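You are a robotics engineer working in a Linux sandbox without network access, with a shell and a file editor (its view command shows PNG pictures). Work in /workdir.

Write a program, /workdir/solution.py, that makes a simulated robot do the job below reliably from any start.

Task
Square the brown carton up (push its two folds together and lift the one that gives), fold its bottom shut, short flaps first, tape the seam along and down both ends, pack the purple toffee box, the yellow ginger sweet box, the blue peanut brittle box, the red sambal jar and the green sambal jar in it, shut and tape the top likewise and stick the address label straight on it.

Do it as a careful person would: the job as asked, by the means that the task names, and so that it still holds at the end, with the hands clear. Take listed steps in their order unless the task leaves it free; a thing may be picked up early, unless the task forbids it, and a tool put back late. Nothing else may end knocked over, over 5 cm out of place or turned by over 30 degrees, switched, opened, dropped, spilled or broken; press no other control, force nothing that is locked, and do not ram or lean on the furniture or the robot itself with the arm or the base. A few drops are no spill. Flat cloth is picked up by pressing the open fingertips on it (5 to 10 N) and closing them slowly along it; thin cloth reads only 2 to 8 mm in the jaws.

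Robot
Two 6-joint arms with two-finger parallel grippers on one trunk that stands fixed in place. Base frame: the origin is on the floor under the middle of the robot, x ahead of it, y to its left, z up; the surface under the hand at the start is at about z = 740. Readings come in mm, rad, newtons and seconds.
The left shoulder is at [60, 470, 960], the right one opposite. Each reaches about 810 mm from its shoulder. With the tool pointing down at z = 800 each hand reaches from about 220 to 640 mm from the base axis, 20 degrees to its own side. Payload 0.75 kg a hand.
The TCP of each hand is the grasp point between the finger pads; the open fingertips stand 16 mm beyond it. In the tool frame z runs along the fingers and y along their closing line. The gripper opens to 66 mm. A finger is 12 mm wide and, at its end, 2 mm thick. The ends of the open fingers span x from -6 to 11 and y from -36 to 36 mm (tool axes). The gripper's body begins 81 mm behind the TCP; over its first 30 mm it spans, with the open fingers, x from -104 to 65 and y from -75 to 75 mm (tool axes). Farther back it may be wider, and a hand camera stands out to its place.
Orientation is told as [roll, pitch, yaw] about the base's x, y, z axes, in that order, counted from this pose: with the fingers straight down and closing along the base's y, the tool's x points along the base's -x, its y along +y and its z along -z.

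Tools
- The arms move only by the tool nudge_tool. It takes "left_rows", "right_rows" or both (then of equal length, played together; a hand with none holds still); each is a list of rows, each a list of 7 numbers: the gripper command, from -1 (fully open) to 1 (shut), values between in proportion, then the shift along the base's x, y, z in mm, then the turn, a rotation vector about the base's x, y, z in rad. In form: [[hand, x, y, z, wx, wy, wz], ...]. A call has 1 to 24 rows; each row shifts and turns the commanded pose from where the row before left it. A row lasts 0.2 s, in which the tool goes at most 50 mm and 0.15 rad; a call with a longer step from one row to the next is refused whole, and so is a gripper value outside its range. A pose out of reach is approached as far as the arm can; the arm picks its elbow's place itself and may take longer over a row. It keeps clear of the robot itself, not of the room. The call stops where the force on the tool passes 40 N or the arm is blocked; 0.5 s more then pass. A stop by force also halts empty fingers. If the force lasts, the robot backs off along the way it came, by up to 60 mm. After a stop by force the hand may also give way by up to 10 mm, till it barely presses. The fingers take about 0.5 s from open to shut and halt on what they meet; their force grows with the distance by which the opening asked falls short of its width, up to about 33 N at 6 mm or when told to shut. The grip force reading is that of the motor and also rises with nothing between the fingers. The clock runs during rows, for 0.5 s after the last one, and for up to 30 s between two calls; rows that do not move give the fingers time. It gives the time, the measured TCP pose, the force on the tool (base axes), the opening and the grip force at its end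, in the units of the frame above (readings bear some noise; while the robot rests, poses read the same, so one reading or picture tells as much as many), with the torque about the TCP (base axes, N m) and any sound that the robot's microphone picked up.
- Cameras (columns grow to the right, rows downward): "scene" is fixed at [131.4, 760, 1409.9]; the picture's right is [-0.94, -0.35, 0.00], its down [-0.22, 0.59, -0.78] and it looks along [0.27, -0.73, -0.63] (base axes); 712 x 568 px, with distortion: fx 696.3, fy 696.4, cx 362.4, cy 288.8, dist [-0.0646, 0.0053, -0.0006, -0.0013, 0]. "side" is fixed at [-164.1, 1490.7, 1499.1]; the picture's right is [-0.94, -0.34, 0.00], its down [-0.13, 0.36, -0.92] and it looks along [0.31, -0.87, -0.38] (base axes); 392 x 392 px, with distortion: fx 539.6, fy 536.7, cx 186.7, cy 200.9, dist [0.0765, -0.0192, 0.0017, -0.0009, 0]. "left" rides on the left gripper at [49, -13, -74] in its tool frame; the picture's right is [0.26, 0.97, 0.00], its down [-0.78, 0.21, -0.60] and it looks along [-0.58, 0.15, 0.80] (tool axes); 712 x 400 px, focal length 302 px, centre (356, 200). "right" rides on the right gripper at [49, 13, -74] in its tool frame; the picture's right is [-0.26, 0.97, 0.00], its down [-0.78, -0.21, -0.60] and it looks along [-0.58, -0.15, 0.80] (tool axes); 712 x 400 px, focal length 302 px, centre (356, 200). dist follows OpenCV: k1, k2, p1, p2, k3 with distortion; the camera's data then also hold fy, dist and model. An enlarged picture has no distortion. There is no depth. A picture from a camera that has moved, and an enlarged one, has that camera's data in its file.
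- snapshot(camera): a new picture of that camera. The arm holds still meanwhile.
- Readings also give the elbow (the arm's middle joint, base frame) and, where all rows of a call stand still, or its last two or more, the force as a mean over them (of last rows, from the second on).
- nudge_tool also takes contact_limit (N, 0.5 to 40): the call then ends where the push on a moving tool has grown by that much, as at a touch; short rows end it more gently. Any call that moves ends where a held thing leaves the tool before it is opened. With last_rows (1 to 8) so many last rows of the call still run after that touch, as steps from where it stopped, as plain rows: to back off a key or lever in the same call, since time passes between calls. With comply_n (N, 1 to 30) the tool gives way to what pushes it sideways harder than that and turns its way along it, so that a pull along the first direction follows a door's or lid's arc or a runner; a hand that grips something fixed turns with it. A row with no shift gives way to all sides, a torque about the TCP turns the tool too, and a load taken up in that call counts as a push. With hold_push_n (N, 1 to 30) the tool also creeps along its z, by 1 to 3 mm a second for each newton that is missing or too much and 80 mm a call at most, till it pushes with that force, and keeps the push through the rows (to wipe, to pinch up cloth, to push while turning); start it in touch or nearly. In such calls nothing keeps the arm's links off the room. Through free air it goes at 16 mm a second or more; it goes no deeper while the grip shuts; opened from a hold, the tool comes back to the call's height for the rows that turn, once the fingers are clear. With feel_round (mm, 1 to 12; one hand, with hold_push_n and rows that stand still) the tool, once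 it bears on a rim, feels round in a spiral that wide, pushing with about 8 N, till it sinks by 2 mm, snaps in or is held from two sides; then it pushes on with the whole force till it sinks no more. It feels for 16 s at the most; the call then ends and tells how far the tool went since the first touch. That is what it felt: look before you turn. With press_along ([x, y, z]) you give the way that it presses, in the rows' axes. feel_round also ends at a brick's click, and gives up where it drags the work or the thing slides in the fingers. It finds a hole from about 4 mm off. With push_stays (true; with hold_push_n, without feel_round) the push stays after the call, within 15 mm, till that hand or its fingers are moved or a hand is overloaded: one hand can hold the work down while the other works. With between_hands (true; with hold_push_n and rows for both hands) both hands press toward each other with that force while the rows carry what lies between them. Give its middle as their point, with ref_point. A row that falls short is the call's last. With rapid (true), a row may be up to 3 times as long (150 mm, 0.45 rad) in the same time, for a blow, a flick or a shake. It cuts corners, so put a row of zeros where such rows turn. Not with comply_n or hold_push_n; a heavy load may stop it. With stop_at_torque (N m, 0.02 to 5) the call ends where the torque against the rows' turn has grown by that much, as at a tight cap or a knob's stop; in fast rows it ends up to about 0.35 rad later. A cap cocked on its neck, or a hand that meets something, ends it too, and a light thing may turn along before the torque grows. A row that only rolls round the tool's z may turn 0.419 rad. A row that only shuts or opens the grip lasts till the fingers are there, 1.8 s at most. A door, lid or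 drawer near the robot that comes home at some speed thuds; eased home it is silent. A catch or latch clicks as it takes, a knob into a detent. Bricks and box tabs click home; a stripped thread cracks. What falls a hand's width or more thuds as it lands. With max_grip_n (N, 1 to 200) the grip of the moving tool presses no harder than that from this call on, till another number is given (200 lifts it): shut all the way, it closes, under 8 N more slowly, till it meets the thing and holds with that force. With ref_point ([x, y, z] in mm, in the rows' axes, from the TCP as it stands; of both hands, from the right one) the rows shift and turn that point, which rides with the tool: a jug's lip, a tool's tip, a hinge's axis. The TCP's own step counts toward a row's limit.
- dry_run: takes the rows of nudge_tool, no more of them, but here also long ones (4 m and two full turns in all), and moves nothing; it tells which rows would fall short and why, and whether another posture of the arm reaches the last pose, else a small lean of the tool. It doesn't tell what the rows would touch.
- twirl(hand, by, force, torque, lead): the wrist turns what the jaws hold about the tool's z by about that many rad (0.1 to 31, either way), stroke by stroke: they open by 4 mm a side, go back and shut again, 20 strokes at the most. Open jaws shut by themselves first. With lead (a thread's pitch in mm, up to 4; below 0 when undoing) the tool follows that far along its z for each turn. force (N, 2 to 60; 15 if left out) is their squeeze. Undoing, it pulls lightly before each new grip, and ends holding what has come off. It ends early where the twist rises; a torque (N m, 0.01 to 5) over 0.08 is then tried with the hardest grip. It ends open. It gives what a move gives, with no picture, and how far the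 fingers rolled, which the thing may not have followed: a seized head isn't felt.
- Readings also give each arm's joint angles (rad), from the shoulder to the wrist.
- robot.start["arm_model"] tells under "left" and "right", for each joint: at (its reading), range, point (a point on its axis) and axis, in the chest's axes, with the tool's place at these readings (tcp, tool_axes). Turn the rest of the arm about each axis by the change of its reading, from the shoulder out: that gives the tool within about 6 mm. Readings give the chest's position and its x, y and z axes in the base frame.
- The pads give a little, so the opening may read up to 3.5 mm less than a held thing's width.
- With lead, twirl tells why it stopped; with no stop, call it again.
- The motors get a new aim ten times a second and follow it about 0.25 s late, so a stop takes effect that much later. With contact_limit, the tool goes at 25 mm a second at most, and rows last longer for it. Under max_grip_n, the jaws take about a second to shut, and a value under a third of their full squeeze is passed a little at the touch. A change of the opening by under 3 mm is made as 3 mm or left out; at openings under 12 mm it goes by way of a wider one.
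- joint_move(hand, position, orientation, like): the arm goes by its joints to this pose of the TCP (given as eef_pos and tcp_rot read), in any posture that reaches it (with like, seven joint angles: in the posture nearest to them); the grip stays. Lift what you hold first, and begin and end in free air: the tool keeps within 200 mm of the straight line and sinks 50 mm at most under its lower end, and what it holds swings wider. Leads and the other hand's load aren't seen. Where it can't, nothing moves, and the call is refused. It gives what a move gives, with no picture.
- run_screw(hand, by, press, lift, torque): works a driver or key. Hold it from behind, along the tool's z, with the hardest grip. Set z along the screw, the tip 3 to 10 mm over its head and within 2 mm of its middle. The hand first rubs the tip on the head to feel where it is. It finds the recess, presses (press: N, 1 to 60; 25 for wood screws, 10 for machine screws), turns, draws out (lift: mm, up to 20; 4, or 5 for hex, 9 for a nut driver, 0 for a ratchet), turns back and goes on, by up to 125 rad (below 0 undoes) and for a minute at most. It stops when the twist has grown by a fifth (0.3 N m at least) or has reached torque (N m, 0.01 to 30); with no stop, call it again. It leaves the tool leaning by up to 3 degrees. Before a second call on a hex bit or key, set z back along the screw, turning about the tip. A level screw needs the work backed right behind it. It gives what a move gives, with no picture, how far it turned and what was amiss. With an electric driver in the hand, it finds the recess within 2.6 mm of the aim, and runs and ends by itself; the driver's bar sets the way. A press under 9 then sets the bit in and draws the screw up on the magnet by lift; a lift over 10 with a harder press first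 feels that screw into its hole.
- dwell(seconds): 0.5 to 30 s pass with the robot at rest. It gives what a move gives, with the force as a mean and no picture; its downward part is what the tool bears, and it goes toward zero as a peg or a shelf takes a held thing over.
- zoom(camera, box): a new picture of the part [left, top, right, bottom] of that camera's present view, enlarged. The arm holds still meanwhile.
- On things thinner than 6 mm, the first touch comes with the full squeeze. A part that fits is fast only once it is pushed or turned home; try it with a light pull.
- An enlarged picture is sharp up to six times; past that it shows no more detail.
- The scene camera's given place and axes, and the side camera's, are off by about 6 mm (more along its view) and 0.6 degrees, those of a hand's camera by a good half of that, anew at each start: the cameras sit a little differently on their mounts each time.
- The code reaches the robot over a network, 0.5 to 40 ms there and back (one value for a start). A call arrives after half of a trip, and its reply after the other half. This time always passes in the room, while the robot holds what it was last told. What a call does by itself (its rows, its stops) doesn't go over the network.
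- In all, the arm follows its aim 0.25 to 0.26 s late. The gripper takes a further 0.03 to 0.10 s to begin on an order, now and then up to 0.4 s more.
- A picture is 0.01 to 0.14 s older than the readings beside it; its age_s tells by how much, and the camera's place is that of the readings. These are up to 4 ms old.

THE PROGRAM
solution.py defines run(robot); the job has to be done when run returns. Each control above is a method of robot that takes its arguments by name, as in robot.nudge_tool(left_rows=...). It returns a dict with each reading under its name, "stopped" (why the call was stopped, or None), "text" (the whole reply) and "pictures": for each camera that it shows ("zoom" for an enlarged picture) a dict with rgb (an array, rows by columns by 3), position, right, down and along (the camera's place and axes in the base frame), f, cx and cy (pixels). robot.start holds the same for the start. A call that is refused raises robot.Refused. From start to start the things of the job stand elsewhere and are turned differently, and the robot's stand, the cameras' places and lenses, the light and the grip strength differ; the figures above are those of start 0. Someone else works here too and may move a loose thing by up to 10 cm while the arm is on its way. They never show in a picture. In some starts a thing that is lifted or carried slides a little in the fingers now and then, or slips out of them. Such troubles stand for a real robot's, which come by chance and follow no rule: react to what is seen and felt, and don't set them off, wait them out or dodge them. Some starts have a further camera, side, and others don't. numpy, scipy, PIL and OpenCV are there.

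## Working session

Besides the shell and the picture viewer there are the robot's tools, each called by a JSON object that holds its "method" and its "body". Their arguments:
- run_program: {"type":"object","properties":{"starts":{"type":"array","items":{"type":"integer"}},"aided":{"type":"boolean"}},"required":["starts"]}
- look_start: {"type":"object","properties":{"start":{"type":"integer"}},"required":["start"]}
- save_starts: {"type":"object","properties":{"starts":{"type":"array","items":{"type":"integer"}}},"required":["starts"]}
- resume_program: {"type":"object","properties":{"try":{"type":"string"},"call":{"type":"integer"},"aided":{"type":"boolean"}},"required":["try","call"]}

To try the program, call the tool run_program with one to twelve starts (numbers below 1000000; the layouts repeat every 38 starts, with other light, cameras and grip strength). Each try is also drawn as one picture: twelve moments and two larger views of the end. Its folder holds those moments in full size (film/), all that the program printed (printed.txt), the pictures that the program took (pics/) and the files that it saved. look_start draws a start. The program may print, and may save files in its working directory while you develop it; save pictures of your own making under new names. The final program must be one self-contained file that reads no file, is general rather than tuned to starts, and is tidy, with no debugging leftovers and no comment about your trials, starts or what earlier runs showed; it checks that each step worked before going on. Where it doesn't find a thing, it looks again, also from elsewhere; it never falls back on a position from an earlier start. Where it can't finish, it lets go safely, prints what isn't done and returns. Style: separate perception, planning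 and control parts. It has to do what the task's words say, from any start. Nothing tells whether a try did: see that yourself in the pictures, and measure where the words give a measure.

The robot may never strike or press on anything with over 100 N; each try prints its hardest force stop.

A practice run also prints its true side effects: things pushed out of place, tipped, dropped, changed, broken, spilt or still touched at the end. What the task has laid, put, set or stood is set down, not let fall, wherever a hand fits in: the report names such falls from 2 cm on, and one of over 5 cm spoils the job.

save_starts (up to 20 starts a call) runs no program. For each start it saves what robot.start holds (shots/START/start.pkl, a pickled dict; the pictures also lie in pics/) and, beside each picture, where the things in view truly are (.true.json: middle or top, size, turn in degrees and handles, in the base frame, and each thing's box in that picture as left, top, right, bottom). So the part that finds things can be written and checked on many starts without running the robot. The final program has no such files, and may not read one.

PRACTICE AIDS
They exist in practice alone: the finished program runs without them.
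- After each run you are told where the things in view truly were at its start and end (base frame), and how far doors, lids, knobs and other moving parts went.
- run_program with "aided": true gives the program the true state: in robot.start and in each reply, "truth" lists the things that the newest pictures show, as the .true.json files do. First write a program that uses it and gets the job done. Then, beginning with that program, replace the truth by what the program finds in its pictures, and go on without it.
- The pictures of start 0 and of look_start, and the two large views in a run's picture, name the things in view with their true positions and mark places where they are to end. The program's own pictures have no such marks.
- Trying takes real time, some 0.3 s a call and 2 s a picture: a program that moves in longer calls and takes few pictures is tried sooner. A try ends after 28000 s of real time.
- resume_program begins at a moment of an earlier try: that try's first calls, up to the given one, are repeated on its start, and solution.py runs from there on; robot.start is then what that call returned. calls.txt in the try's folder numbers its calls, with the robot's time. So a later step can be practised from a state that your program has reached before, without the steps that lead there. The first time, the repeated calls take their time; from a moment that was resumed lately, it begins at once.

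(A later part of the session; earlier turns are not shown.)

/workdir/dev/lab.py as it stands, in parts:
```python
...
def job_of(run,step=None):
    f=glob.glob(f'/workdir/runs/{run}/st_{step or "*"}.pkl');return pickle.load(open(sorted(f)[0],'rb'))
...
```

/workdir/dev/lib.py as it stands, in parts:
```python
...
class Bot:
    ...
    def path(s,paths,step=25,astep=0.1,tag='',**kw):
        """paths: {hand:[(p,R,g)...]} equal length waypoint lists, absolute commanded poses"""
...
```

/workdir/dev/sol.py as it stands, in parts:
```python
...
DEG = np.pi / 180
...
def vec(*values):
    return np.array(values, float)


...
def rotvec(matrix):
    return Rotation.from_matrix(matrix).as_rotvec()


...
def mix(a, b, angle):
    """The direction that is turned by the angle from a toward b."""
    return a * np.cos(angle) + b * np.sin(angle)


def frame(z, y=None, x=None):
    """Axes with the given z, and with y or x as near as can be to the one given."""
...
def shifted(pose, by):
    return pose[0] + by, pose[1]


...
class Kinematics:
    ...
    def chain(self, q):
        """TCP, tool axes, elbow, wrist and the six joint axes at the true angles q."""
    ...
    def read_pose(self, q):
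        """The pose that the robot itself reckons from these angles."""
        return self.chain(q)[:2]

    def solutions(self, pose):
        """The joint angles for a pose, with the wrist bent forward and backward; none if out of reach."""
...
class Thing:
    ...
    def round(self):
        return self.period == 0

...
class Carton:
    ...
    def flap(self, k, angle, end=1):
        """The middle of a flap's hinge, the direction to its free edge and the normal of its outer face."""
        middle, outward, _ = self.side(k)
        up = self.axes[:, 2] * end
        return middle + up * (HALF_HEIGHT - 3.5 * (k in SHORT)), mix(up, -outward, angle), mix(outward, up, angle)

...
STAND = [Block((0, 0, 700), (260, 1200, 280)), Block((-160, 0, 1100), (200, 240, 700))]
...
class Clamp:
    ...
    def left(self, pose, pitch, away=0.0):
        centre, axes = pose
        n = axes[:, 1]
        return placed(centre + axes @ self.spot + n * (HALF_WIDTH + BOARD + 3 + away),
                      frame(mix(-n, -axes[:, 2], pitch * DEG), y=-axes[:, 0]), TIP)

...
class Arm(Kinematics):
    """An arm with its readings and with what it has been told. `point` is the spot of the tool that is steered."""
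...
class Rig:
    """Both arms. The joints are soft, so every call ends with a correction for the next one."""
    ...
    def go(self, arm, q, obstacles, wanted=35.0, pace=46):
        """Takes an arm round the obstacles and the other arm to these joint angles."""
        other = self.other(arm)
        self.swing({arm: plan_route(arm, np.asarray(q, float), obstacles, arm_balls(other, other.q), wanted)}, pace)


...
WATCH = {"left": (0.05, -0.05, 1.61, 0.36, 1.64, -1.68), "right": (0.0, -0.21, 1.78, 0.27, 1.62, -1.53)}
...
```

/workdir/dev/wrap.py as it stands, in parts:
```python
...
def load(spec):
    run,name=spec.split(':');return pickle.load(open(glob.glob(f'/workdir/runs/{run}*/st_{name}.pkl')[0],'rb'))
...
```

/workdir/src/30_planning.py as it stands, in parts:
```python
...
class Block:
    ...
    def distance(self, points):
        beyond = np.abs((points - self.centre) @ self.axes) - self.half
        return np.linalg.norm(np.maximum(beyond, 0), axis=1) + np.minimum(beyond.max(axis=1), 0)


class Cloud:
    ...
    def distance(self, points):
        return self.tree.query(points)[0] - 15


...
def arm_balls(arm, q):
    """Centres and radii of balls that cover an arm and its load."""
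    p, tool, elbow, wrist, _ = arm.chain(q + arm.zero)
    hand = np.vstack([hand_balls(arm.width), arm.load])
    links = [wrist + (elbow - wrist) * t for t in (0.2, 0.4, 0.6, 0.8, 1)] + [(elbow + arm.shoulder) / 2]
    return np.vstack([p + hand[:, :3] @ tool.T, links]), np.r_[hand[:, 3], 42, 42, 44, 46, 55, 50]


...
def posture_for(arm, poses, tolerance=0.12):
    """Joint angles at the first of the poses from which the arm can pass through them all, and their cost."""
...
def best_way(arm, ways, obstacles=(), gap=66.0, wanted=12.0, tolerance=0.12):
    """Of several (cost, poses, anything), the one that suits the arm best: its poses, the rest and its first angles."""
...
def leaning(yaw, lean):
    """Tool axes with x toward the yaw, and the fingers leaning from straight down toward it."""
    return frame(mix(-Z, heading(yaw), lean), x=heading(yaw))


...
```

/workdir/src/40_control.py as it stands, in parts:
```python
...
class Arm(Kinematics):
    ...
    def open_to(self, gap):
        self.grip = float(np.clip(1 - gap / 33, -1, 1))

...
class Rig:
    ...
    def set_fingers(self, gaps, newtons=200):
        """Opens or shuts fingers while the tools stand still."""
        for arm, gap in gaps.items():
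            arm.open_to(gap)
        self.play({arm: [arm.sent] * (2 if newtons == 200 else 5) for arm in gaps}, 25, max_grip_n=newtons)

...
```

```bash
cd /workdir; for s in 41 58 38; do echo "--- $s"; tail -n 22 runs/106_start$s/log.txt | cut -c1-170; done
```

```text
--- 41
   label [ 625.6 -312.4  740. ] 67.24 (np.float64(16832.0), np.float64(0.987891984437132))
   work [405. -90. 740.] [ 185. -770.] [875. 570.]
== survey call 59 sim 81 real 167 T[414, -7, 742] -85/0 w2~,2 B 0~ -0 0~ 0 T 0~ -0 0 0
== clear_room call 115 sim 169 real 283 T[414, -7, 742] -85/0 w2~,2 B 0~ -0 0~ 0 T 0~ -0 0~ 0
l 0 R [ 394 -185  741] [ 0.3 -2.2 -0.6] [-2 -6  6] L [399 225 737] [-3  4  9] th2 t2 [397 108 746] -90.0
l 0 R [ 394 -184  742] [ 0.4 -3.7 -1.1] [ -2 -14   8] L [399 225 737] [-4  9  5] th2 t2 [397 108 746] -90.0
l 0 R [ 394 -183  742] [ 0.2 -4.7 -1.2] [ -5 -20   7] L [398 225 737] [-3 18  8] th2 t2 [397 108 746] -90.0
l 10 R [ 393 -183  746] [ 1.2 -4.5  4.4] [  4 -17  -2] L [399 225 737] [-2 20  9] th3 t2 [396 108 746] -90.0
l 22 R [ 393 -182  762] [ 1.  -5.4  0.5] [  3 -16   0] L [399 225 737] [-1 19  9] th9 t2 [397 108 746] -90.0
l 40 R [ 395 -178  783] [-0.5 -9.3 -1.8] [  2 -13   0] L [399 225 737] [-2 11  3] th16 t2 [397 108 746] -90.0
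l 60 R [ 393 -172  803] [  1.5 -15.2  -2.6] [  1 -10   0] L [399 225 737] [-2 10  5] th23 t2 [396 108 746] -90.0
l 78 R [ 393 -163  823] [  1.6 -24.1  -4.4] [ 0 -7  0] L [399 225 737] [-1  7  5] th31 t2 [396 108 746] -91.0
  [159] stopped in row 5 (left hand): the force on the tool passed its limit at 40 N (the readings are from after the stop); the commanded pose is now the measured one 
FAIL Touch('an arm could not go on: stopped in row 5 (left hand): the force on the tool passed its limit at 40 N (the readings are from after the stop); the commande @ sq
== fail 161
T[404, 96, 753] -91/1 w34,34 B 0 -0 0~ 0 T 0 0 0~ 0~
--- 58
   label [ 713.3 -328.2  740. ] -64.13 (np.float64(17510.0), np.float64(0.9890308513621285))
   work [405. -90. 740.] [ 235. -720.] [925. 615.]
== survey call 59 sim 80 real 179 T[408, 31, 742] -101/0 w2~,2 B 0~ -0~ 0~ 0~ T 0~ -0 0~ 0
== clear_room call 105 sim 144 real 264 T[408, 31, 742] -101/0 w2,2 B 0 -0~ 0 0~ T 0 -0 0 0~
l 0 R [ 399 -182  744] [-3.2 -2.5 -0.1] [-3 -6  7] L [393 228 738] [-1  5 11] th2 t2 [388 113 746] -88.0
l 0 R [ 398 -182  745] [-3.1 -2.9 -0.4] [ -5 -15  10] L [393 228 738] [-2 12  7] th2 t2 [388 113 746] -88.0
l 0 R [ 399 -180  745] [-3.4 -5.4 -0.9] [ -2 -18   9] L [393 228 738] [-2 18  5] th2 t2 [388 113 746] -88.0
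l 10 R [ 396 -180  749] [-1.1 -5.1  5.1] [  3 -17  -3] L [393 228 738] [-3 20  9] th3 t2 [387 113 746] -89.0
l 22 R [ 396 -178  765] [-1.1 -6.4  1.7] [  2 -17   0] L [393 228 738] [-4 21  7] th8 t2 [387 113 746] -89.0
l 40 R [ 397 -176  785] [-1.6 -9.2 -0.5] [  3 -14   0] L [393 228 738] [-4 14  5] th16 t2 [388 113 746] -89.0
l 60 R [ 397 -169  808] [ -1.4 -16.1  -4. ] [ 4 -8  1] L [393 228 739] [-3 10  5] th24 t2 [387 113 746] -89.0
l 78 R [ 396 -160  826] [ -0.9 -24.5  -4.2] [ -1 -10   2] L [393 228 738] [-1 10  5] th30 t2 [387 113 746] -89.0
  [151] stopped in row 5 (left hand): the force on the tool passed its limit at 45 N (the readings are from after the stop); the commanded pose is now the measured one 
FAIL Touch('an arm could not go on: stopped in row 5 (left hand): the force on the tool passed its limit at 45 N (the readings are from after the stop); the commande @ sq
== fail 153
T[393, 103, 744] -90/1 w4,4 B -0 -0 0 0~ T 0 -0 0~ 0~
--- 38
l 0 R [ 397 -188  745] [-1.3 -1.9 -0.8] [ -3 -16   9] L [396 223 739] [-3 13 11] th2 t2 [395  99 746] -91.0
l 0 R [ 397 -187  745] [-1.2 -2.9 -0.8] [  0 -17   6] L [396 222 739] [-4 22  9] th2 t2 [395  99 746] -91.0
l 10 R [ 393 -186  751] [ 2.6 -4.   3.2] [  2 -18  -3] L [396 222 740] [-2 19  5] th4 t2 [394  99 746] -91.0
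l 22 R [ 395 -184  764] [ 0.8 -5.3  1.9] [  2 -18  -1] L [396 222 740] [-2 18  2] th8 t2 [394  99 746] -91.0
l 40 R [ 395 -181  785] [ 0.5 -8.8 -1.2] [  4 -11   0] L [396 222 740] [-1 14  3] th16 t2 [394  99 746] -91.0
l 60 R [ 393 -175  805] [  2.9 -14.2  -1.4] [ 3 -9  2] L [396 223 740] [ 0 11  4] th23 t2 [394  99 746] -91.0
l 78 R [ 391 -167  823] [  4.4 -22.   -1.3] [ 0 -7  0] L [396 223 740] [-1  8  4] th30 t2 [393  99 746] -91.0
a 43 R [ 393 -165  857] [ 3.4 -3.8  3. ] [-1 -4  0] L [400 201 740] [-2 17 10] th44 t2 [396  77 746] -92.0
a 56 R [ 397 -163  880] [-1.  -4.1  4.3] [ 0 -7  5] L [403 177 739] [-2 16  6] th56 t2 [399  53 746] -92.0
a 68 R [ 400 -159  899] [-3.7 -1.9  2.7] [ -3 -10  12] L [402 151 740] [-2 20 10] th67 t2 [399  28 746] -91.0
a 80 R [ 397 -146  914] [-1.3 -5.1 -2.5] [-1 -4  9] L [385 105 740] [-1 11  3] th88 t2 [389 -17 747] -88.0
a 90 R [ 395 -130  914] [ 1.5 -2.7 -0.5] [-2 -3  4] L [384  95 740] [-2  6  2] th97 t3 [387 -28 747] -88.0
a 96 R [ 391 -128  914] [-7.   1.4 -1.2] [ 4 -2 15] L [398 269 848] [ 2  0 -1] th96 t1 [387 -28 742] -88.0
a 112 R [376 -80 894] [ 7.7 -1.   7.6] [-2  1  8] L [397 269 848] [ 2  0 -1] th119 t0 [374 -46 742] -87.0
a 124 R [381 -53 873] [ 3.2  2.8 11.9] [-4 -2  4] L [397 269 848] [ 2  0 -1] th132 t0 [374 -51 742] -87.0
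a 134 R [387 -35 867] [-6.   5.9 -0.6] [-3 -7  8] L [397 269 848] [ 2  0 -1] th135 t0 [373 -41 742] -88.0
a 134 R [387 -35 866] [-0.5 -0.5 -0.3] [ 0 -1  9] L [397 269 848] [ 0  1 -2] th135 t0 [373 -40 742] -88.0
   M[377 -41 829] yaw-87 cor91 up[0 0 0 0] lo[0 0 0 0] sh0.99 | T[373, -44, 742] -88/0 w90,90 B 0~ 0 0~ 0 T 0 -0 0~ 0~
== square_up call 191 sim 271 real 452 T[373, -44, 742] -88/0 w90,90 B 0~ 0 0~ 0 T 0 -0 0~ 0~
FAIL Trouble('no way for the hand to get there') @ stand_up:1838 > best_way:895
== fail 191
T[373, -44, 742] -88/0 w90,90 B 0~ 0 0~ 0 T 0 -0 0~ 0~
```

```bash
cd /workdir; tail -n 6 runs/106_start47/log.txt | cut -c1-260; grep -n "body" runs/106_start47/*.txt | cut -c1-300 | head -5; ls runs/106_start47/pics | tail -5; cat dev/last.py; cat dev/lab.py | head -40
```

```text
  [121]  left hand out of reach, approached as far as the arm can: row 1 (row 1: the arm would meet the robot's body; short by 8.0 mm and 0.017 rad)
  [124]  left hand out of reach, approached as far as the arm can: row 1 (row 1: the arm would meet the robot's body; short by 8.0 mm and 0.017 rad)
  [127]  left hand out of reach, approached as far as the arm can: row 1 (row 1: the arm would meet the robot's body; short by 8.0 mm and 0.017 rad)
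FAIL Touch('an arm could not go on: it is at the end of its reach') @ square_up:1750 > place_blank:1740 > press:1396 > follow:1365 > play:1334 > play:1334 > play:1334 > play:1328
== fail 129
T[270, -83, 742] -71/0 w2,2~ B 0 -0 -0 0~ T 0 -0 0~ 0
runs/106_start47/log.txt:5:  [118]  left hand out of reach, approached as far as the arm can: row 1 (row 1: the arm would meet the robot's body; short by 8.0 mm and 0.017 rad)
runs/106_start47/log.txt:6:  [121]  left hand out of reach, approached as far as the arm can: row 1 (row 1: the arm would meet the robot's body; short by 8.0 mm and 0.017 rad)
runs/106_start47/log.txt:7:  [124]  left hand out of reach, approached as far as the arm can: row 1 (row 1: the arm would meet the robot's body; short by 8.0 mm and 0.017 rad)
runs/106_start47/log.txt:8:  [127]  left hand out of reach, approached as far as the arm can: row 1 (row 1: the arm would meet the robot's body; short by 8.0 mm and 0.017 rad)
132_left.png
133_right.json
133_right.png
151_scene.json
151_scene.png
"""last.py run n [w]: montage of the last n pictures of any source"""
import sys,glob,cv2,numpy as np
run,n=sys.argv[1],int(sys.argv[2]);w=int(sys.argv[3]) if len(sys.argv)>3 else 520
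f=sorted(glob.glob(f'/workdir/runs/{run}*/pics/*.png'),key=lambda p:(p.split('/')[-3],int(p.split('/')[-1].split('_')[0])))
if len(sys.argv)>4: f=[x for x in f if any(k in x for k in sys.argv[4].split(','))]
ims=[]
for x in f[-n:]:
    im=cv2.imread(x);h=w*3//4;k=min(w/im.shape[1],h/im.shape[0]);im=cv2.resize(im,None,fx=k,fy=k,interpolation=cv2.INTER_AREA if k<1 else cv2.INTER_CUBIC)
    o=np.zeros((h,w,3),np.uint8);o[:im.shape[0],:im.shape[1]]=im[:h,:w];cv2.putText(o,x.split('/')[-1][:-4],(4,14),0,.5,(0,255,255),1);ims.append(o)
n=min(len(ims),max(1,1600//w));ims+=[ims[0]*0]*(-len(ims)%n)
cv2.imwrite('/workdir/dev/v.png',np.vstack([np.hstack(ims[i:i+n]) for i in range(0,len(ims),n)]))
from wrap import *
L=pickle.load(open('layouts.pkl','rb'))
def views_of(s):
    views,err,pts=pickle.load(open(f'sv{s}.pkl','rb'))
    gains={src:white_balance([v for v in views if v.source==src]) for src in ('scene',)+SIDES}
    for v in views:
        v.colours=sort_colours(v.rgb*gains[v.source])
    return views
import json,lib
class _A: pass
def pic(path,errors=None,gains=None):
    d=json.load(open(path[:-4]+'.json'));d['rgb']=cv2.imread(path)[...,::-1];src=path[:-4].split('_')[-1];a=None
    if src in SIDES:
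        C=np.column_stack([d['right'],d['down'],d['along']]);R=Rotation.from_matrix(C@lib.CAMR[src].T).as_matrix();p=vec(*d['position'])-R@lib.CAMP[src]
        k=Kinematics(src);S=k.solutions((p,R));a=_A();a.q=S[0] if S else vec(*WATCH[src])
        if not S or joint_margin(a.q)<0: a.q=k.nearest(np.clip(a.q,JOINT_LOW,JOINT_HIGH),(p,R))
    v=View(d,src,a,(gains or {}).get(src,1.0));v.name=path.split('/')[-1]
    if errors: v.place,v.axes=v.corrected(errors[src],Kinematics(src) if a else None)
    return v
def pics(run): return sorted([p for p in glob.glob(f'/workdir/runs/{run}/pics/*.png') if not p.split('/')[-1].startswith('000') and 'zoom' not in p and 'side' not in p],key=lambda p:int(p.split('/')[-1].split('_')[0]))
def job_of(run,step=None):
    f=glob.glob(f'/workdir/runs/{run}/st_{step or "*"}.pkl');return pickle.load(open(sorted(f)[0],'rb'))
def survey_of(run):
    j=job_of(run)[0];V=[pic(p,j.eyes.errors) for p in pics(run)[:27]]
    gains={src:white_balance([v for v in V if v.source==src]) for src in ('scene',)+SIDES}
    for v in V: v.gains=gains[v.source];v.colours=sort_colours(v.rgb*v.gains)
    return V
PAL=np.array([(0,0,0),(128,128,128),(120,200,255),(170,120,60),(255,255,255),(160,0,200),(255,255,0),(0,0,255),(255,0,0),(0,200,0),(255,140,0)],np.uint8)
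def show(V,w=400,out='v.png'):
    ims=[]
    for v in V:
        for im in (v.rgb,PAL[v.colours]):
            h=w*9//16;k=min(w/im.shape[1],h/im.shape[0]);im=cv2.resize(im,None,fx=k,fy=k,interpolation=cv2.INTER_AREA);o=np.zeros((h,w,3),np.uint8);o[:im.shape[0],:im.shape[1]]=im[:h,:w];ims.append(o)
    n=max(1,1600//w);ims+=[ims[0]*0]*(-len(ims)%n)
    cv2.imwrite('/workdir/dev/'+out,np.vstack([np.hstack(ims[i:i+n]) for i in range(0,len(ims),n)])[...,::-1])
```

View /workdir/start0/pics/000_side.png

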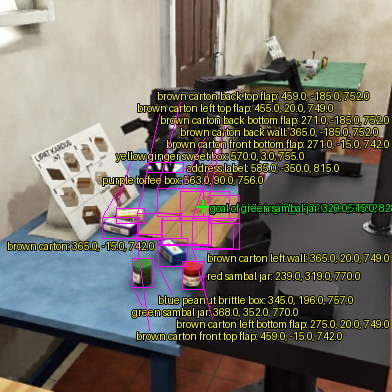

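```bash
cd /workdir; cat > solution.py <<'E'
import sys,os;sys.path.insert(0,'/workdir/dev')
from wrap import *
def run(robot):
    sys.stdout=open('log.txt','w',buffering=1)
    rig=Rig(robot);out=[]
    rig.go(rig.right,WATCH['right'],STAND)
    a=rig.left;a.open_to(0);rig.set_fingers({a:0})
    p0,R0=a.read_pose(a.sent)
    first=True
    for y in (-100,-40,30,100,200,300):
      for z in (755,830,920):
        for yaw,lean in ((90,-20),(90,-45),(180,0),(0,0),(90,0)):
            R=leaning(yaw*DEG,lean*DEG);p=vec(380,y,z)
            if not a.solutions((p,R)): continue
            rows=[[1,*map(float,p-p0),*map(float,rotvec(R@R0.T))]]+[[1,-12.,0,0,0,0,0]]*23
            try: t=robot.dry_run(left_rows=rows)['text']
            except robot.Refused as e: t='REF'+str(e)
            if first: print(t);first=False
            m=re.search(r'row (\d+)[^;]*body',t);m1=re.search(r'row (\d+)',t)
            out.append((y,z,yaw,lean,t))
    pickle.dump(out,open('probe.pkl','wb'))
E
```

```text
(no output)
```

{"method": "run_program", "body": {"starts": [47], "aided": true}}

```text
start 47: the program ran to its end; ended at 6 s after 78 calls; force stops 0; side effects: none; picture: runs/107_start47/film.png
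truly, at the start (base frame, mm): purple toffee box middle [532.0, 26.0, 756.0], turned 106.0 degrees; brown carton inside top [228.0, -98.0, 828.0], turned -71.0 degrees; yellow ginger sweet box middle [412.0, 319.0, 755.0], turned 168.0 degrees; blue peanut brittle box middle [379.0, 209.0, 757.0], turned -57.0 degrees; red sambal jar middle [245.0, 184.0, 770.0], turned -107.0 degrees; green sambal jar middle [218.0, 349.0, 770.0], turned -147.0 degrees; address label middle [611.0, -388.0, 815.0], turned -126.0 degrees; brown carton back top flap middle [414.0, -213.0, 752.0], turned to 0.0 degrees (shut 90.0, open 0.0); brown carton back wall middle [325.0, -244.0, 752.0], turned to 178.0 degrees (shut 90.0, open 0.0); brown carton right top flap middle [422.0, -248.0, 745.0], turned to -0.0 degrees (shut 90.0, open 0.0); brown carton front top flap middle [358.0, -53.0, 742.0], turned to 0.0 degrees (shut 90.0, open 0.0); brown carton back bottom flap middle [236.0, -275.0, 752.0], turned to 0.0 degrees (shut 90.0, open 0.0); brown carton left top flap middle [343.0, -21.0, 749.0], turned to 0.0 degrees (shut 90.0, open 0.0); brown carton right bottom flap middle [251.0, -307.0, 745.0], turned to -0.0 degrees (shut 90.0, open 0.0); brown carton left wall middle [258.0, -50.0, 749.0], turned to 2.0 degrees (shut 90.0, open 0.0); red tape gun middle [355.0, -433.0, 769.0], turned 23.0 degrees
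truly, at the end (base frame, mm): purple toffee box middle [532.0, 26.0, 756.0], turned 106.0 degrees; brown carton inside top [228.0, -98.0, 828.0], turned -71.0 degrees; yellow ginger sweet box middle [412.0, 319.0, 755.0], turned 168.0 degrees; blue peanut brittle box middle [379.0, 209.0, 757.0], turned -57.0 degrees; red sambal jar middle [245.0, 184.0, 770.0], turned -107.0 degrees; green sambal jar middle [218.0, 349.0, 770.0], turned -147.0 degrees; address label middle [611.0, -388.0, 815.0], turned -126.0 degrees; red tape gun middle [355.0, -433.0, 769.0], turned 23.0 degrees; brown carton left top flap middle [343.0, -21.0, 749.0], turned to 0.0 degrees (shut 90.0, open 0.0); brown carton front top flap middle [358.0, -53.0, 742.0], turned to 0.0 degrees (shut 90.0, open 0.0); brown carton left wall middle [258.0, -50.0, 749.0], turned to 2.0 degrees (shut 90.0, open 0.0); brown carton right bottom flap middle [251.0, -307.0, 745.0], turned to -0.0 degrees (shut 90.0, open 0.0); brown carton back wall middle [325.0, -244.0, 752.0], turned to 178.0 degrees (shut 90.0, open 0.0); brown carton back bottom flap middle [236.0, -275.0, 752.0], turned to 0.0 degrees (shut 90.0, open 0.0); brown carton left bottom flap middle [173.0, -79.0, 749.0], turned to 0.0 degrees (shut 90.0, open 0.0); brown carton right top flap middle [422.0, -248.0, 745.0], turned to -0.0 degrees (shut 90.0, open 0.0)
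truly, parts that move: brown carton back top flap turns from 90 (shut) to 0 (open) degrees: 0 at the start, 0 to 0 on the way, 0 at the end; brown carton back wall turns from 90 (shut) to 0 (open) degrees: 178 at the start, 178 to 178 on the way, 178 at the end; brown carton right top flap turns from 90 (shut) to 0 (open) degrees: -0 at the start, -0 to -0 on the way, -0 at the end; brown carton front top flap turns from 90 (shut) to 0 (open) degrees: 0 at the start, 0 to 0 on the way, 0 at the end; brown carton back bottom flap turns from 90 (shut) to 0 (open) degrees: 0 at the start, 0 to 0 on the way, 0 at the end; brown carton left top flap turns from 90 (shut) to 0 (open) degrees: 0 at the start, 0 to 0 on the way, 0 at the end; brown carton right bottom flap turns from 90 (shut) to 0 (open) degrees: -0 at the start, -0 to -0 on the way, -0 at the end; brown carton left wall turns from 90 (shut) to 0 (open) degrees: 2 at the start, 2 to 2 on the way, 2 at the end
```

```bash
cd /workdir; head -c 700 runs/107_start47/log.txt; cd dev; python3 - <<'E'
from wrap import *
out=pickle.load(open('/workdir/runs/107_start47/probe.pkl','rb'))
a=Arm('left');a.width=0
for y,z,yaw,lean,t in out:
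    m=re.search(r'row (\d+): ([^;]*); short by ([\d.]+)',t)
    if not m: print(y,z,yaw,lean,'free');continue
    k=int(m[1]);x=380-12*(k-1)+float(m[3])
    if 'body' not in m[2] : 
        print(y,z,yaw,lean,'|',k,m[2][:20]);continue
    R=leaning(yaw*DEG,lean*DEG);q=a.solutions((vec(x,y,z),R))[0];P,r=arm_balls(a,q);d=np.min([o.distance(P) for o in STAND],0)-r;i=d.argmin()
    print(y,z,yaw,lean,'x',round(x),'clear',round(d[i]),'ball',i,P[i].round(),'wrist',a.chain(q)[3].round())
E
```

```text
left hand would fall short: row 12, 13, 14, 15, 16, 17, 18, 19, 20, 21, 22, 23, 24 (row 12: the arm would meet the robot's body; short by 6.0 mm and 0.0 rad; no clear posture reaches the last pose from here)
-100 755 90 -20 x 254 clear 46 ball 11 [198. -67. 845.] wrist [254. -32. 943.]
-100 755 90 -45 x 254 clear 46 ball 11 [198. -32. 823.] wrist [254.  41. 896.]
-100 830 90 -20 x 190 clear 36 ball 7 [176. -84. 867.] wrist [ 190.  -32. 1018.]
-100 830 90 -45 x 196 clear 37 ball 9 [177. -53. 873.] wrist [196.  41. 971.]
-100 920 90 -45 free
-40 755 90 -20 x 254 clear 46 ball 11 [198.  -7. 845.] wrist [254.  28. 943.]
-40 755 90 -45 x 254 clear 46 ball 11 [198.  28. 823.] wrist [254. 101. 896.]
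-40 755 180 0 | 1 joint 2 at its end (
-40 755 0 0 | 1 joint 2 at its end (
-40 755 90 0 | 1 joint 2 at its end (
-40 830 90 -20 x 190 clear 36 ball 7 [176. -24. 867.] wrist [ 190.   28. 1018.]
-40 830 90 -45 x 196 clear 37 ball 9 [177.   7. 873.] wrist [196. 101. 971.]
-40 920 90 -20 free
-40 920 90 -45 free
30 755 90 -20 x 254 clear 46 ball 11 [198.  63. 845.] wrist [254.  98. 943.]
30 755 90 -45 x 254 clear 46 ball 11 [198.  98. 823.] wrist [254. 171. 896.]
30 755 180 0 x 241 clear 39 ball 15 [186.  39. 840.] wrist [241.  30. 955.]
30 755 0 0 x 206 clear 4 ball 18 [120.  30. 872.] wrist [206.  30. 955.]
30 755 90 0 x 254 clear 47 ball 11 [198.  30. 851.] wrist [254.  30. 955.]
30 830 90 -20 x 190 clear 36 ball 7 [176.  46. 867.] wrist [ 190.   98. 1018.]
30 830 90 -45 x 196 clear 37 ball 9 [177.  77. 873.] wrist [196. 171. 971.]
30 830 180 0 x 191 clear 46 ball 4 [189.  39. 850.] wrist [ 191.   30. 1030.]
30 830 0 0 x 188 clear 48 ball 4 [191.  21. 850.] wrist [ 188.   30. 1030.]
30 830 90 0 x 188 clear 36 ball 7 [174.  32. 870.] wrist [ 188.   30. 1030.]
30 920 90 -20 free
30 920 90 -45 free
30 920 180 0 free
30 920 0 0 free
30 920 90 0 free
100 755 90 -20 x 254 clear 46 ball 11 [198. 133. 845.] wrist [254. 168. 943.]
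100 755 90 -45 x 254 clear 46 ball 11 [198. 168. 823.] wrist [254. 241. 896.]
100 755 180 0 x 241 clear 39 ball 15 [186. 109. 840.] wrist [241. 100. 955.]
100 755 0 0 x 206 clear 4 ball 18 [120. 100. 872.] wrist [206. 100. 955.]
100 755 90 0 x 254 clear 47 ball 11 [198. 100. 851.] wrist [254. 100. 955.]
100 830 90 -20 x 190 clear 36 ball 7 [176. 116. 867.] wrist [ 190.  168. 1018.]
100 830 90 -45 x 196 clear 37 ball 9 [177. 147. 873.] wrist [196. 241. 971.]
100 830 180 0 x 191 clear 46 ball 4 [188. 109. 850.] wrist [ 191.  100. 1030.]
100 830 0 0 x 188 clear 48 ball 4 [190.  91. 850.] wrist [ 188.  100. 1030.]
100 830 90 0 x 188 clear 36 ball 7 [174. 102. 870.] wrist [ 188.  100. 1030.]
100 920 90 -20 free
100 920 90 -45 free
100 920 180 0 free
100 920 0 0 free
100 920 90 0 free
200 755 90 -20 x 254 clear 46 ball 11 [198. 233. 845.] wrist [254. 268. 943.]
200 755 90 -45 x 254 clear 46 ball 11 [198. 268. 823.] wrist [254. 341. 896.]
200 755 180 0 x 241 clear 39 ball 15 [186. 209. 840.] wrist [241. 200. 955.]
200 755 0 0 x 206 clear 4 ball 18 [120. 200. 872.] wrist [206. 200. 955.]
200 755 90 0 x 254 clear 47 ball 11 [198. 200. 851.] wrist [254. 200. 955.]
200 830 90 -20 x 190 clear 36 ball 7 [176. 216. 867.] wrist [ 190.  268. 1018.]
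200 830 90 -45 x 196 clear 37 ball 9 [177. 247. 873.] wrist [196. 341. 971.]
200 830 180 0 x 191 clear 46 ball 4 [189. 209. 850.] wrist [ 191.  200. 1030.]
200 830 0 0 x 188 clear 48 ball 4 [190. 191. 850.] wrist [ 188.  200. 1030.]
200 830 90 0 x 188 clear 36 ball 7 [174. 203. 870.] wrist [ 188.  200. 1030.]
200 920 90 -20 free
200 920 90 -45 free
200 920 180 0 free
200 920 0 0 free
200 920 90 0 free
300 755 90 -20 x 254 clear 46 ball 11 [198. 333. 845.] wrist [254. 368. 943.]
300 755 90 -45 | 11 joint 6 at its end (
300 755 180 0 x 241 clear 39 ball 15 [186. 309. 840.] wrist [241. 300. 955.]
300 755 0 0 x 206 clear 4 ball 18 [120. 300. 872.] wrist [206. 300. 955.]
300 755 90 0 x 254 clear 47 ball 11 [198. 300. 851.] wrist [254. 300. 955.]
300 830 90 -20 x 190 clear 36 ball 7 [176. 316. 867.] wrist [ 190.  368. 1018.]
300 830 90 -45 x 196 clear 37 ball 9 [177. 347. 873.] wrist [196. 441. 971.]
300 830 180 0 x 191 clear 46 ball 4 [188. 309. 850.] wrist [ 191.  300. 1030.]
300 830 0 0 x 188 clear 48 ball 4 [191. 291. 850.] wrist [ 188.  300. 1030.]
300 830 90 0 x 188 clear 36 ball 7 [174. 302. 870.] wrist [ 188.  300. 1030.]
300 920 90 -20 free
300 920 90 -45 free
300 920 180 0 free
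300 920 0 0 free
300 920 90 0 free
```

```bash
cd /workdir/dev; python3 - <<'E'
from lab import *
for s in (38,43,62):
    j=job_of(f'106_start{s}','square_up')[0];c=j.place.carton;left=j.left;left.width=50
    u, v = c.axes[:, 0], -c.axes[:, 2]
    hinge, onward, normal = c.flap(3, 0.0)
    for ang in (37,50):
        axes = frame(mix(v, u, ang * DEG), x=-u)
        grasp = hinge + onward * 64 + normal * BOARD / 2 - u * 35, axes
        for nm,p in (('before',shifted(grasp,-axes[:,2]*60)),('grasp',grasp)):
            q,cost=posture_for(left,[p]);P,r=arm_balls(left,q)
            d=np.array([o.distance(P)-r for o in STAND]);i=np.unravel_index(d.argmin(),d.shape)
            print(s,ang,nm,p[0].round(),round(d.min()),i[0],i[1],P[i[1]].round(),round(cost,2),(q/DEG).round())
E
grep -n "" ../src/22_models.py | sed -n 1,230p | cut -d: -f2- 
```

```text
38 37 before [211.  23. 916.] -2 0 11 [131.  77. 860.] 0.0 [  93.   31.  123. -120.   77.   67.]
38 37 grasp [260. -10. 916.] 30 0 20 [103.  96. 916.] 0.0 [  85.   35.  115. -126.   71.   64.]
38 50 before [220.  34. 916.] 9 0 11 [154. 104. 860.] 0.0 [  86.   28.  133. -141.   75.   76.]
38 50 grasp [260. -10. 916.] 30 0 20 [131. 129. 916.] 0.0 [  80.   32.  122. -146.   68.   74.]
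43 37 before [202.  34. 915.] -3 0 11 [122.  88. 859.] 0.0 [  94.   30.  126. -116.   77.   70.]
43 37 grasp [251.   0. 915.] 24 0 11 [172.  54. 859.] 0.0 [  86.   33.  118. -123.   71.   68.]
43 50 before [210.  44. 915.] 3 0 11 [145. 115. 859.] 0.0 [  87.   27.  135. -137.   75.   80.]
43 50 grasp [251.   0. 915.] 29 0 20 [122. 140. 915.] 0.0 [  80.   30.  125. -143.   68.   78.]
62 37 before [226.  46. 915.] 4 0 11 [147. 101. 859.] 0.0 [  90.   29.  130. -125.   76.   73.]
62 37 grasp [275.  12. 915.] 29 0 20 [119. 121. 915.] 0.0 [  82.   32.  121. -131.   70.   71.]
62 50 before [235.  57. 915.] 23 0 11 [171. 128. 859.] 0.0 [  82.   26.  138. -147.   75.   82.]
62 50 grasp [275.  12. 915.] 32 0 20 [148. 153. 915.] 0.0 [  76.   30.  127. -152.   67.   80.]
def liking(**weights):
    """How much each colour class speaks for a thing. What isn't named speaks against it, but for DARK."""
    return np.array([{"dark": 0, **weights}.get(name, -1) for name in COLOURS], np.float32)


class Evidence:
    """Pictures, weighed for one kind of thing."""

    def __init__(self, views, weights):
        self.views, self.weights = views, weights
        self.maps = [weights[view.colours] for view in views]

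    def score(self, parts):
        total = 0.0
        for view, weights in zip(self.views, self.maps):
            window, mask = view.outline(parts)
            if mask.size:
                total += cv2.mean(weights[window], mask)[0] * cv2.countNonZero(mask)
        return total

    def support(self, parts):
        """How many pixels within the outlines speak for the thing, and their share of those that tell anything."""
        seen = np.concatenate([weights[window][mask > 0] for weights, (window, mask)
                               in zip(self.maps, (view.outline(parts) for view in self.views))] + [[]])
        pro, contra = seen[seen > 0].sum(), -seen[seen < 0].sum()
        return pro, pro / (pro + contra + 1)


def best_values(score, start, steps, stiffness=0.0, rounds=2):
    """The values near `start` that score best; `stiffness` holds them near it."""
    start, steps = np.asarray(start, float), np.asarray(steps, float)
    x = np.zeros(len(start))
    for size in 0.5 ** np.arange(rounds):
        simplex = x + size * np.vstack([np.zeros(len(x)), np.eye(len(x))])
        x = minimize(lambda v: np.sum(stiffness * v ** 2) - score(start + v * steps), x, method="Nelder-Mead",
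                     options=dict(initial_simplex=simplex, xatol=0.04, fatol=np.inf, maxfev=60 * len(x),
                                  adaptive=len(x) > 4)).x
    return start + x * steps


def slab(centre, size):
    return np.tile(box_corners(size) + centre, (3, 1))


def drum(centre, diameter, height):
    ring = np.array([heading(a) for a in np.arange(12) * np.pi / 6]) * diameter * 0.512
    return np.vstack([ring - Z * height / 2, ring + Z * height / 2]) + centre


class Thing:
    """A rigid thing on the table. Each of its layers is a list of convex solids with the colours to be seen there."""

    def __init__(self, name, size, layers, period=np.pi, middle=0.0):
        self.name, self.size, self.period, self.middle = name, vec(*size), period, middle
        self.layers = [(np.array(solids), weights) for solids, weights in layers]
        self.place, self.yaw, self.level = None, 0.0, TABLE

    @property
    def round(self):
        return self.period == 0

    def block(self):
        return Block(self.place + Z * self.size[2] / 2, self.size, self.yaw)

    def _parts(self, solids, values):
        return solids @ rot_z(0.0 if self.round else values[2]).T + at_height(values, self.level)

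    def _guesses(self, views, region):
        (x0, y0), (x1, y1) = region
        grid = np.stack(np.meshgrid(np.arange(x0, x1, 5.0), np.arange(y0, y1, 5.0), [self.level + self.size[2] - 2]), -1)[:, :, 0]
        votes = np.array([self.layers[0][1][view.colours_at(grid)] for view in views])
        votes = np.where(votes > 0, 3 * votes ** 2, votes).sum(axis=0) / ((votes != 0).sum(axis=0) + 1)
        near, around = (cv2.GaussianBlur(np.maximum(votes, 0).astype(np.float32), (0, 0), self.size[:2].min() / k) for k in (16, 7))
        votes = near - around
        for _ in range(6):
            peak = grid[np.unravel_index(votes.argmax(), votes.shape)]
            votes[np.linalg.norm(grid - peak, axis=2) < self.size[:2].min() * 0.6] = -np.inf
            yield self._turns(peak, 15 * DEG)

    def _turns(self, middle, step):
        yaws = [0.0] if self.round else np.arange(0, self.period, step)
        return [vec(*(middle - heading(yaw) * self.middle)[:2], yaw) for yaw in yaws]

    def locate(self, views, region=None):
        """Looks for the thing within a region (least and greatest x and y) or near its place; tells whether it is there."""
        region = region or (self.place[:2] - 135, self.place[:2] + 135)
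        layers = [(Evidence(views, weights), solids) for solids, weights in self.layers]

        def score(values):
            return sum(evidence.score(self._parts(solids, values)) for evidence, solids in layers)

        def refined(guess):
            return best_values(score, guess, (10, 10, 0.15))

        guesses = sorted((max(group, key=score) for group in self._guesses(views, region)), key=score)[-3:]
        best = max(map(refined, guesses + ([] if self.place is None else [vec(*self.place[:2], self.yaw)])), key=score)
        best = max(best, refined(max(self._turns(flat(best) + heading(best[2]) * self.middle, 5 * DEG), key=score)), key=score)
        pixels, share = self.found = layers[0][0].support(self._parts(layers[0][1], best))
        if pixels < 150 or share < 0.55:
            return False
        self.place, self.yaw = at_height(best, self.level), 0.0 if self.round else wrap(best[2], self.period)
        return True


def make_goods():
    others = dict(purple=-0.5, yellow=-0.5, blue=-0.5, red=-0.3, green=-0.3)
    goods = []
    for name, size in (("purple toffee box", (105, 48, 32)), ("yellow ginger sweet box", (85, 50, 30)),
                       ("blue peanut brittle box", (95, 45, 35))):
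        colour = name.split()[0]
        body = [slab(Z * size[2] / 2, size)], liking(**{**others, colour: 1}, white=0, other=0, card=-0.5, cloth=-0.6,
                                                      orange=0.7 if colour == "yellow" else -1)
        print_on_top = [slab(Z * size[2], vec(*size) * (0.9, 0.58, 0))], liking(white=0.5, other=0.2, card=0)
        goods.append(Thing(name, size, [body, print_on_top]))
    for colour in ("red", "green"):
        lid = [drum(Z * 52, 51, 16)], liking(**{**others, colour: 1}, white=-0.5, other=-0.5)
        goods.append(Thing(colour + " sambal jar", (51, 51, 60), [lid], period=0))
    return goods


def make_gun():
    body = [slab((-88, -17, 29), (132, 25, 24)), drum(vec(35, 9, 29), 109, 48)], liking(red=1, orange=1, card=0.5, other=0)
    red = [slab((-88, -17, 29), (132, 25, 24)), drum(vec(35, 9, 54), 74, 1)], liking(red=1, other=0)
    return Thing("tape gun", (307, 125, 58), [body, red], 2 * np.pi, 35.0)


GUN_GRIP, ROLLER, ROLLER_RADIUS = vec(-44, -17, 24), vec(141, -50, 29), 12.0


def gun_seat(pitch, forward=0.0, upward=0.0):
    """The pose of the tape gun in the frame of the tool that holds its handle at this pitch."""
    axes = frame(mix(-Z, X, pitch), y=-Y).T
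    return -axes @ (GUN_GRIP + (forward, 0, upward)), axes


def find_gun_seat(gun, views, tool):
    """How the gun has settled between the fingers."""
    layers = [(Evidence(views, weights), solids) for solids, weights in
              ((gun.layers[0][0], liking(red=1, orange=1, card=0, other=0)), gun.layers[1])]

    def parts(solids, values):
        place, axes = chained(tool, gun_seat(*values))
        return solids @ axes.T + place

    best = best_values(lambda v: sum(e.score(parts(solids, v)) for e, solids in layers), (45 * DEG, 0, 0), (0.08, 4, 3), 30.0, 3)
    pixels, share = layers[0][0].support(parts(layers[0][1], best))
    DEV.say('seat', best[0] / DEG, best[1:], pixels, share)
    if pixels < 5000 or share < 0.8:
        raise Trouble("the tape gun is not in the hand as it should be")
    return gun_seat(*best)


def find_roller(view, gun, axes):
    """By how much, along the given axes, the roller and the tape that runs to it are seen beside where they should be."""
    evidence = Evidence([view], liking(orange=1, card=0.7, red=0.7, other=-0.3, dark=-0.2))
    band = np.vstack([slab(point, (2, 2, 48))[:12] for point in (ROLLER - (9, 6, 0), ROLLER + (-36, 36, 0))])
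    parts = np.array([drum(ROLLER, 22, 48), band]) @ gun[1].T + gun[0]
    starts = [vec(across, up) for across in range(-24, 25, 6) for up in (-6, 0, 6)]

    def score(values):
        return evidence.score(parts + axes @ values)

    best = best_values(score, max(starts, key=score), (3, 3), 3.0)
    pixels, share = evidence.support(parts + axes @ best)
    DEV.say('roller', best, pixels, share)
    return best if share > 0.8 and pixels > 500 else np.zeros(2)


def make_label():
    sheet = [slab(Z * 75, (76, 114, 0))], liking(white=1, other=0, red=0, dark=-0.1)
    inner, outer = ([slab(Z * 75, (76 + rim, 114 + rim, 0))] for rim in (6, 50))
    white = 3.0 * (np.arange(len(COLOURS)) == WHITE)
    return Thing("address label", (76, 114, 75), [sheet, (inner, white), (outer, -white)])


def make_blank():
    """The carton as it lies flat; its x runs from the left fold to the right one."""
    return Thing("flat carton", (410, 271, 12), [([slab(Z * 6, (412, 270, 9))], liking(card=1, orange=0.3, red=0))])


def find_table(views):
    """The least and greatest x and y of the table's top."""
    xs, ys = np.arange(60, 1000, 5.0), np.arange(-1000, 1000, 5.0)
    grid = np.stack(np.meshgrid(xs, ys, [TABLE], indexing="ij"), -1)[:, :, 0]
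    seen = np.array([view.colours_at(grid) for view in views])
    top = cv2.morphologyEx(((seen == CLOTH).sum(axis=0) > 0.5 * (seen != DARK).sum(axis=0)).astype(np.uint8),
                           cv2.MORPH_OPEN, np.ones((3, 3), np.uint8))
    rows, columns = np.nonzero(top.sum(axis=1) > 20)[0], np.nonzero(top.sum(axis=0) > 20)[0]
    if not len(rows) or not len(columns):
        raise Trouble("the table was not seen")
    return vec(xs[rows[0]], ys[columns[0]]), vec(xs[rows[-1]], ys[columns[-1]])




class Workplace:
    """What is known of the table and the things on it."""

    def __init__(self):
        self.goods, self.gun, self.label, self.blank = make_goods(), make_gun(), make_label(), make_blank()
        self.low = self.high = self.clutter = self.carton = None

    @property
    def things(self):
        return self.goods + [self.gun, self.label] + [self.blank] * (self.carton is None)

    def find(self, views, things):
        """Looks all over the table; returns the things that were not found."""
        return [thing for thing in things if not thing.locate(views, (self.low, self.high))]

    def note_clutter(self, points):
        """Keeps those points above the table that belong to no known thing."""
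        points = points[(points[:, 2] > TABLE + 15) & (points[:, :2] > self.low).all(axis=1) & (points[:, :2] < self.high).all(axis=1)]
        points = points[np.min([thing.block().distance(points) for thing in self.things], axis=0) > 25]
        if len(points) > 4:
            points = points[cKDTree(points).query(points, 4)[0][:, 3] < 45]
            self.clutter = Cloud(np.vstack([points, points * (1, 1, 0.5) + Z * TABLE / 2])) if len(points) else None

    def feeder(self):
        """The label with the feeder that holds it out toward the robot."""
        return Block(self.label.place + self.behind_label() * 14 + Z * 38, (120, 142, 76), self.label.yaw)

    def behind_label(self):
        along = heading(self.label.yaw + np.pi / 2)
        return along * np.sign(along[0])

    def obstacles(self, *but):
        things = [thing.block() for thing in self.things if thing not in but and thing is not self.label]
        others = [self.feeder() if self.label not in but else None, self.clutter, self.carton if self.carton not in but else None]
        return [TABLE_BLOCK] + STAND + things + [other for other in others if other is not None]
```

```bash
cd /workdir; cat > solution.py <<'E'
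import sys,os;sys.path.insert(0,'/workdir/dev')
from wrap import *
def run(robot):
    sys.stdout=open('log.txt','w',buffering=1)
    rig=Rig(robot);out=[]
    rig.go(rig.right,WATCH['right'],STAND)
    a=rig.left;a.open_to(0);rig.set_fingers({a:0})
    def probe(p,R,d):
        p0,R0=a.read_pose(a.sent)
        rows=[[1,*map(float,p-p0),*map(float,rotvec(R@R0.T))]]+[[1,*map(float,d*6),0,0,0]]*23
        t=robot.dry_run(left_rows=rows)['text'];m=re.search(r'row (\d+): ([^;]*); short by ([\d.]+)',t)
        print(p,d,(p+d*(6*(int(m[1])-1)-float(m[3])),m[2]) if m else 'free')
    for y in (0,200):
        probe(vec(320,y,755),leaning(90*DEG,-20*DEG),-X)
    probe(vec(140,30,940),leaning(90*DEG,-20*DEG),-Z)
    R=frame(mix(X,-Y,37*DEG),x=Y)
    rig.go(a,best_way(a,[(0,[(vec(260,0,990),R)],None)])[2],STAND)
    for x in (200,230,260,280): probe(vec(x,10,980),R,-Z)
E
```

```text
(no output)
```

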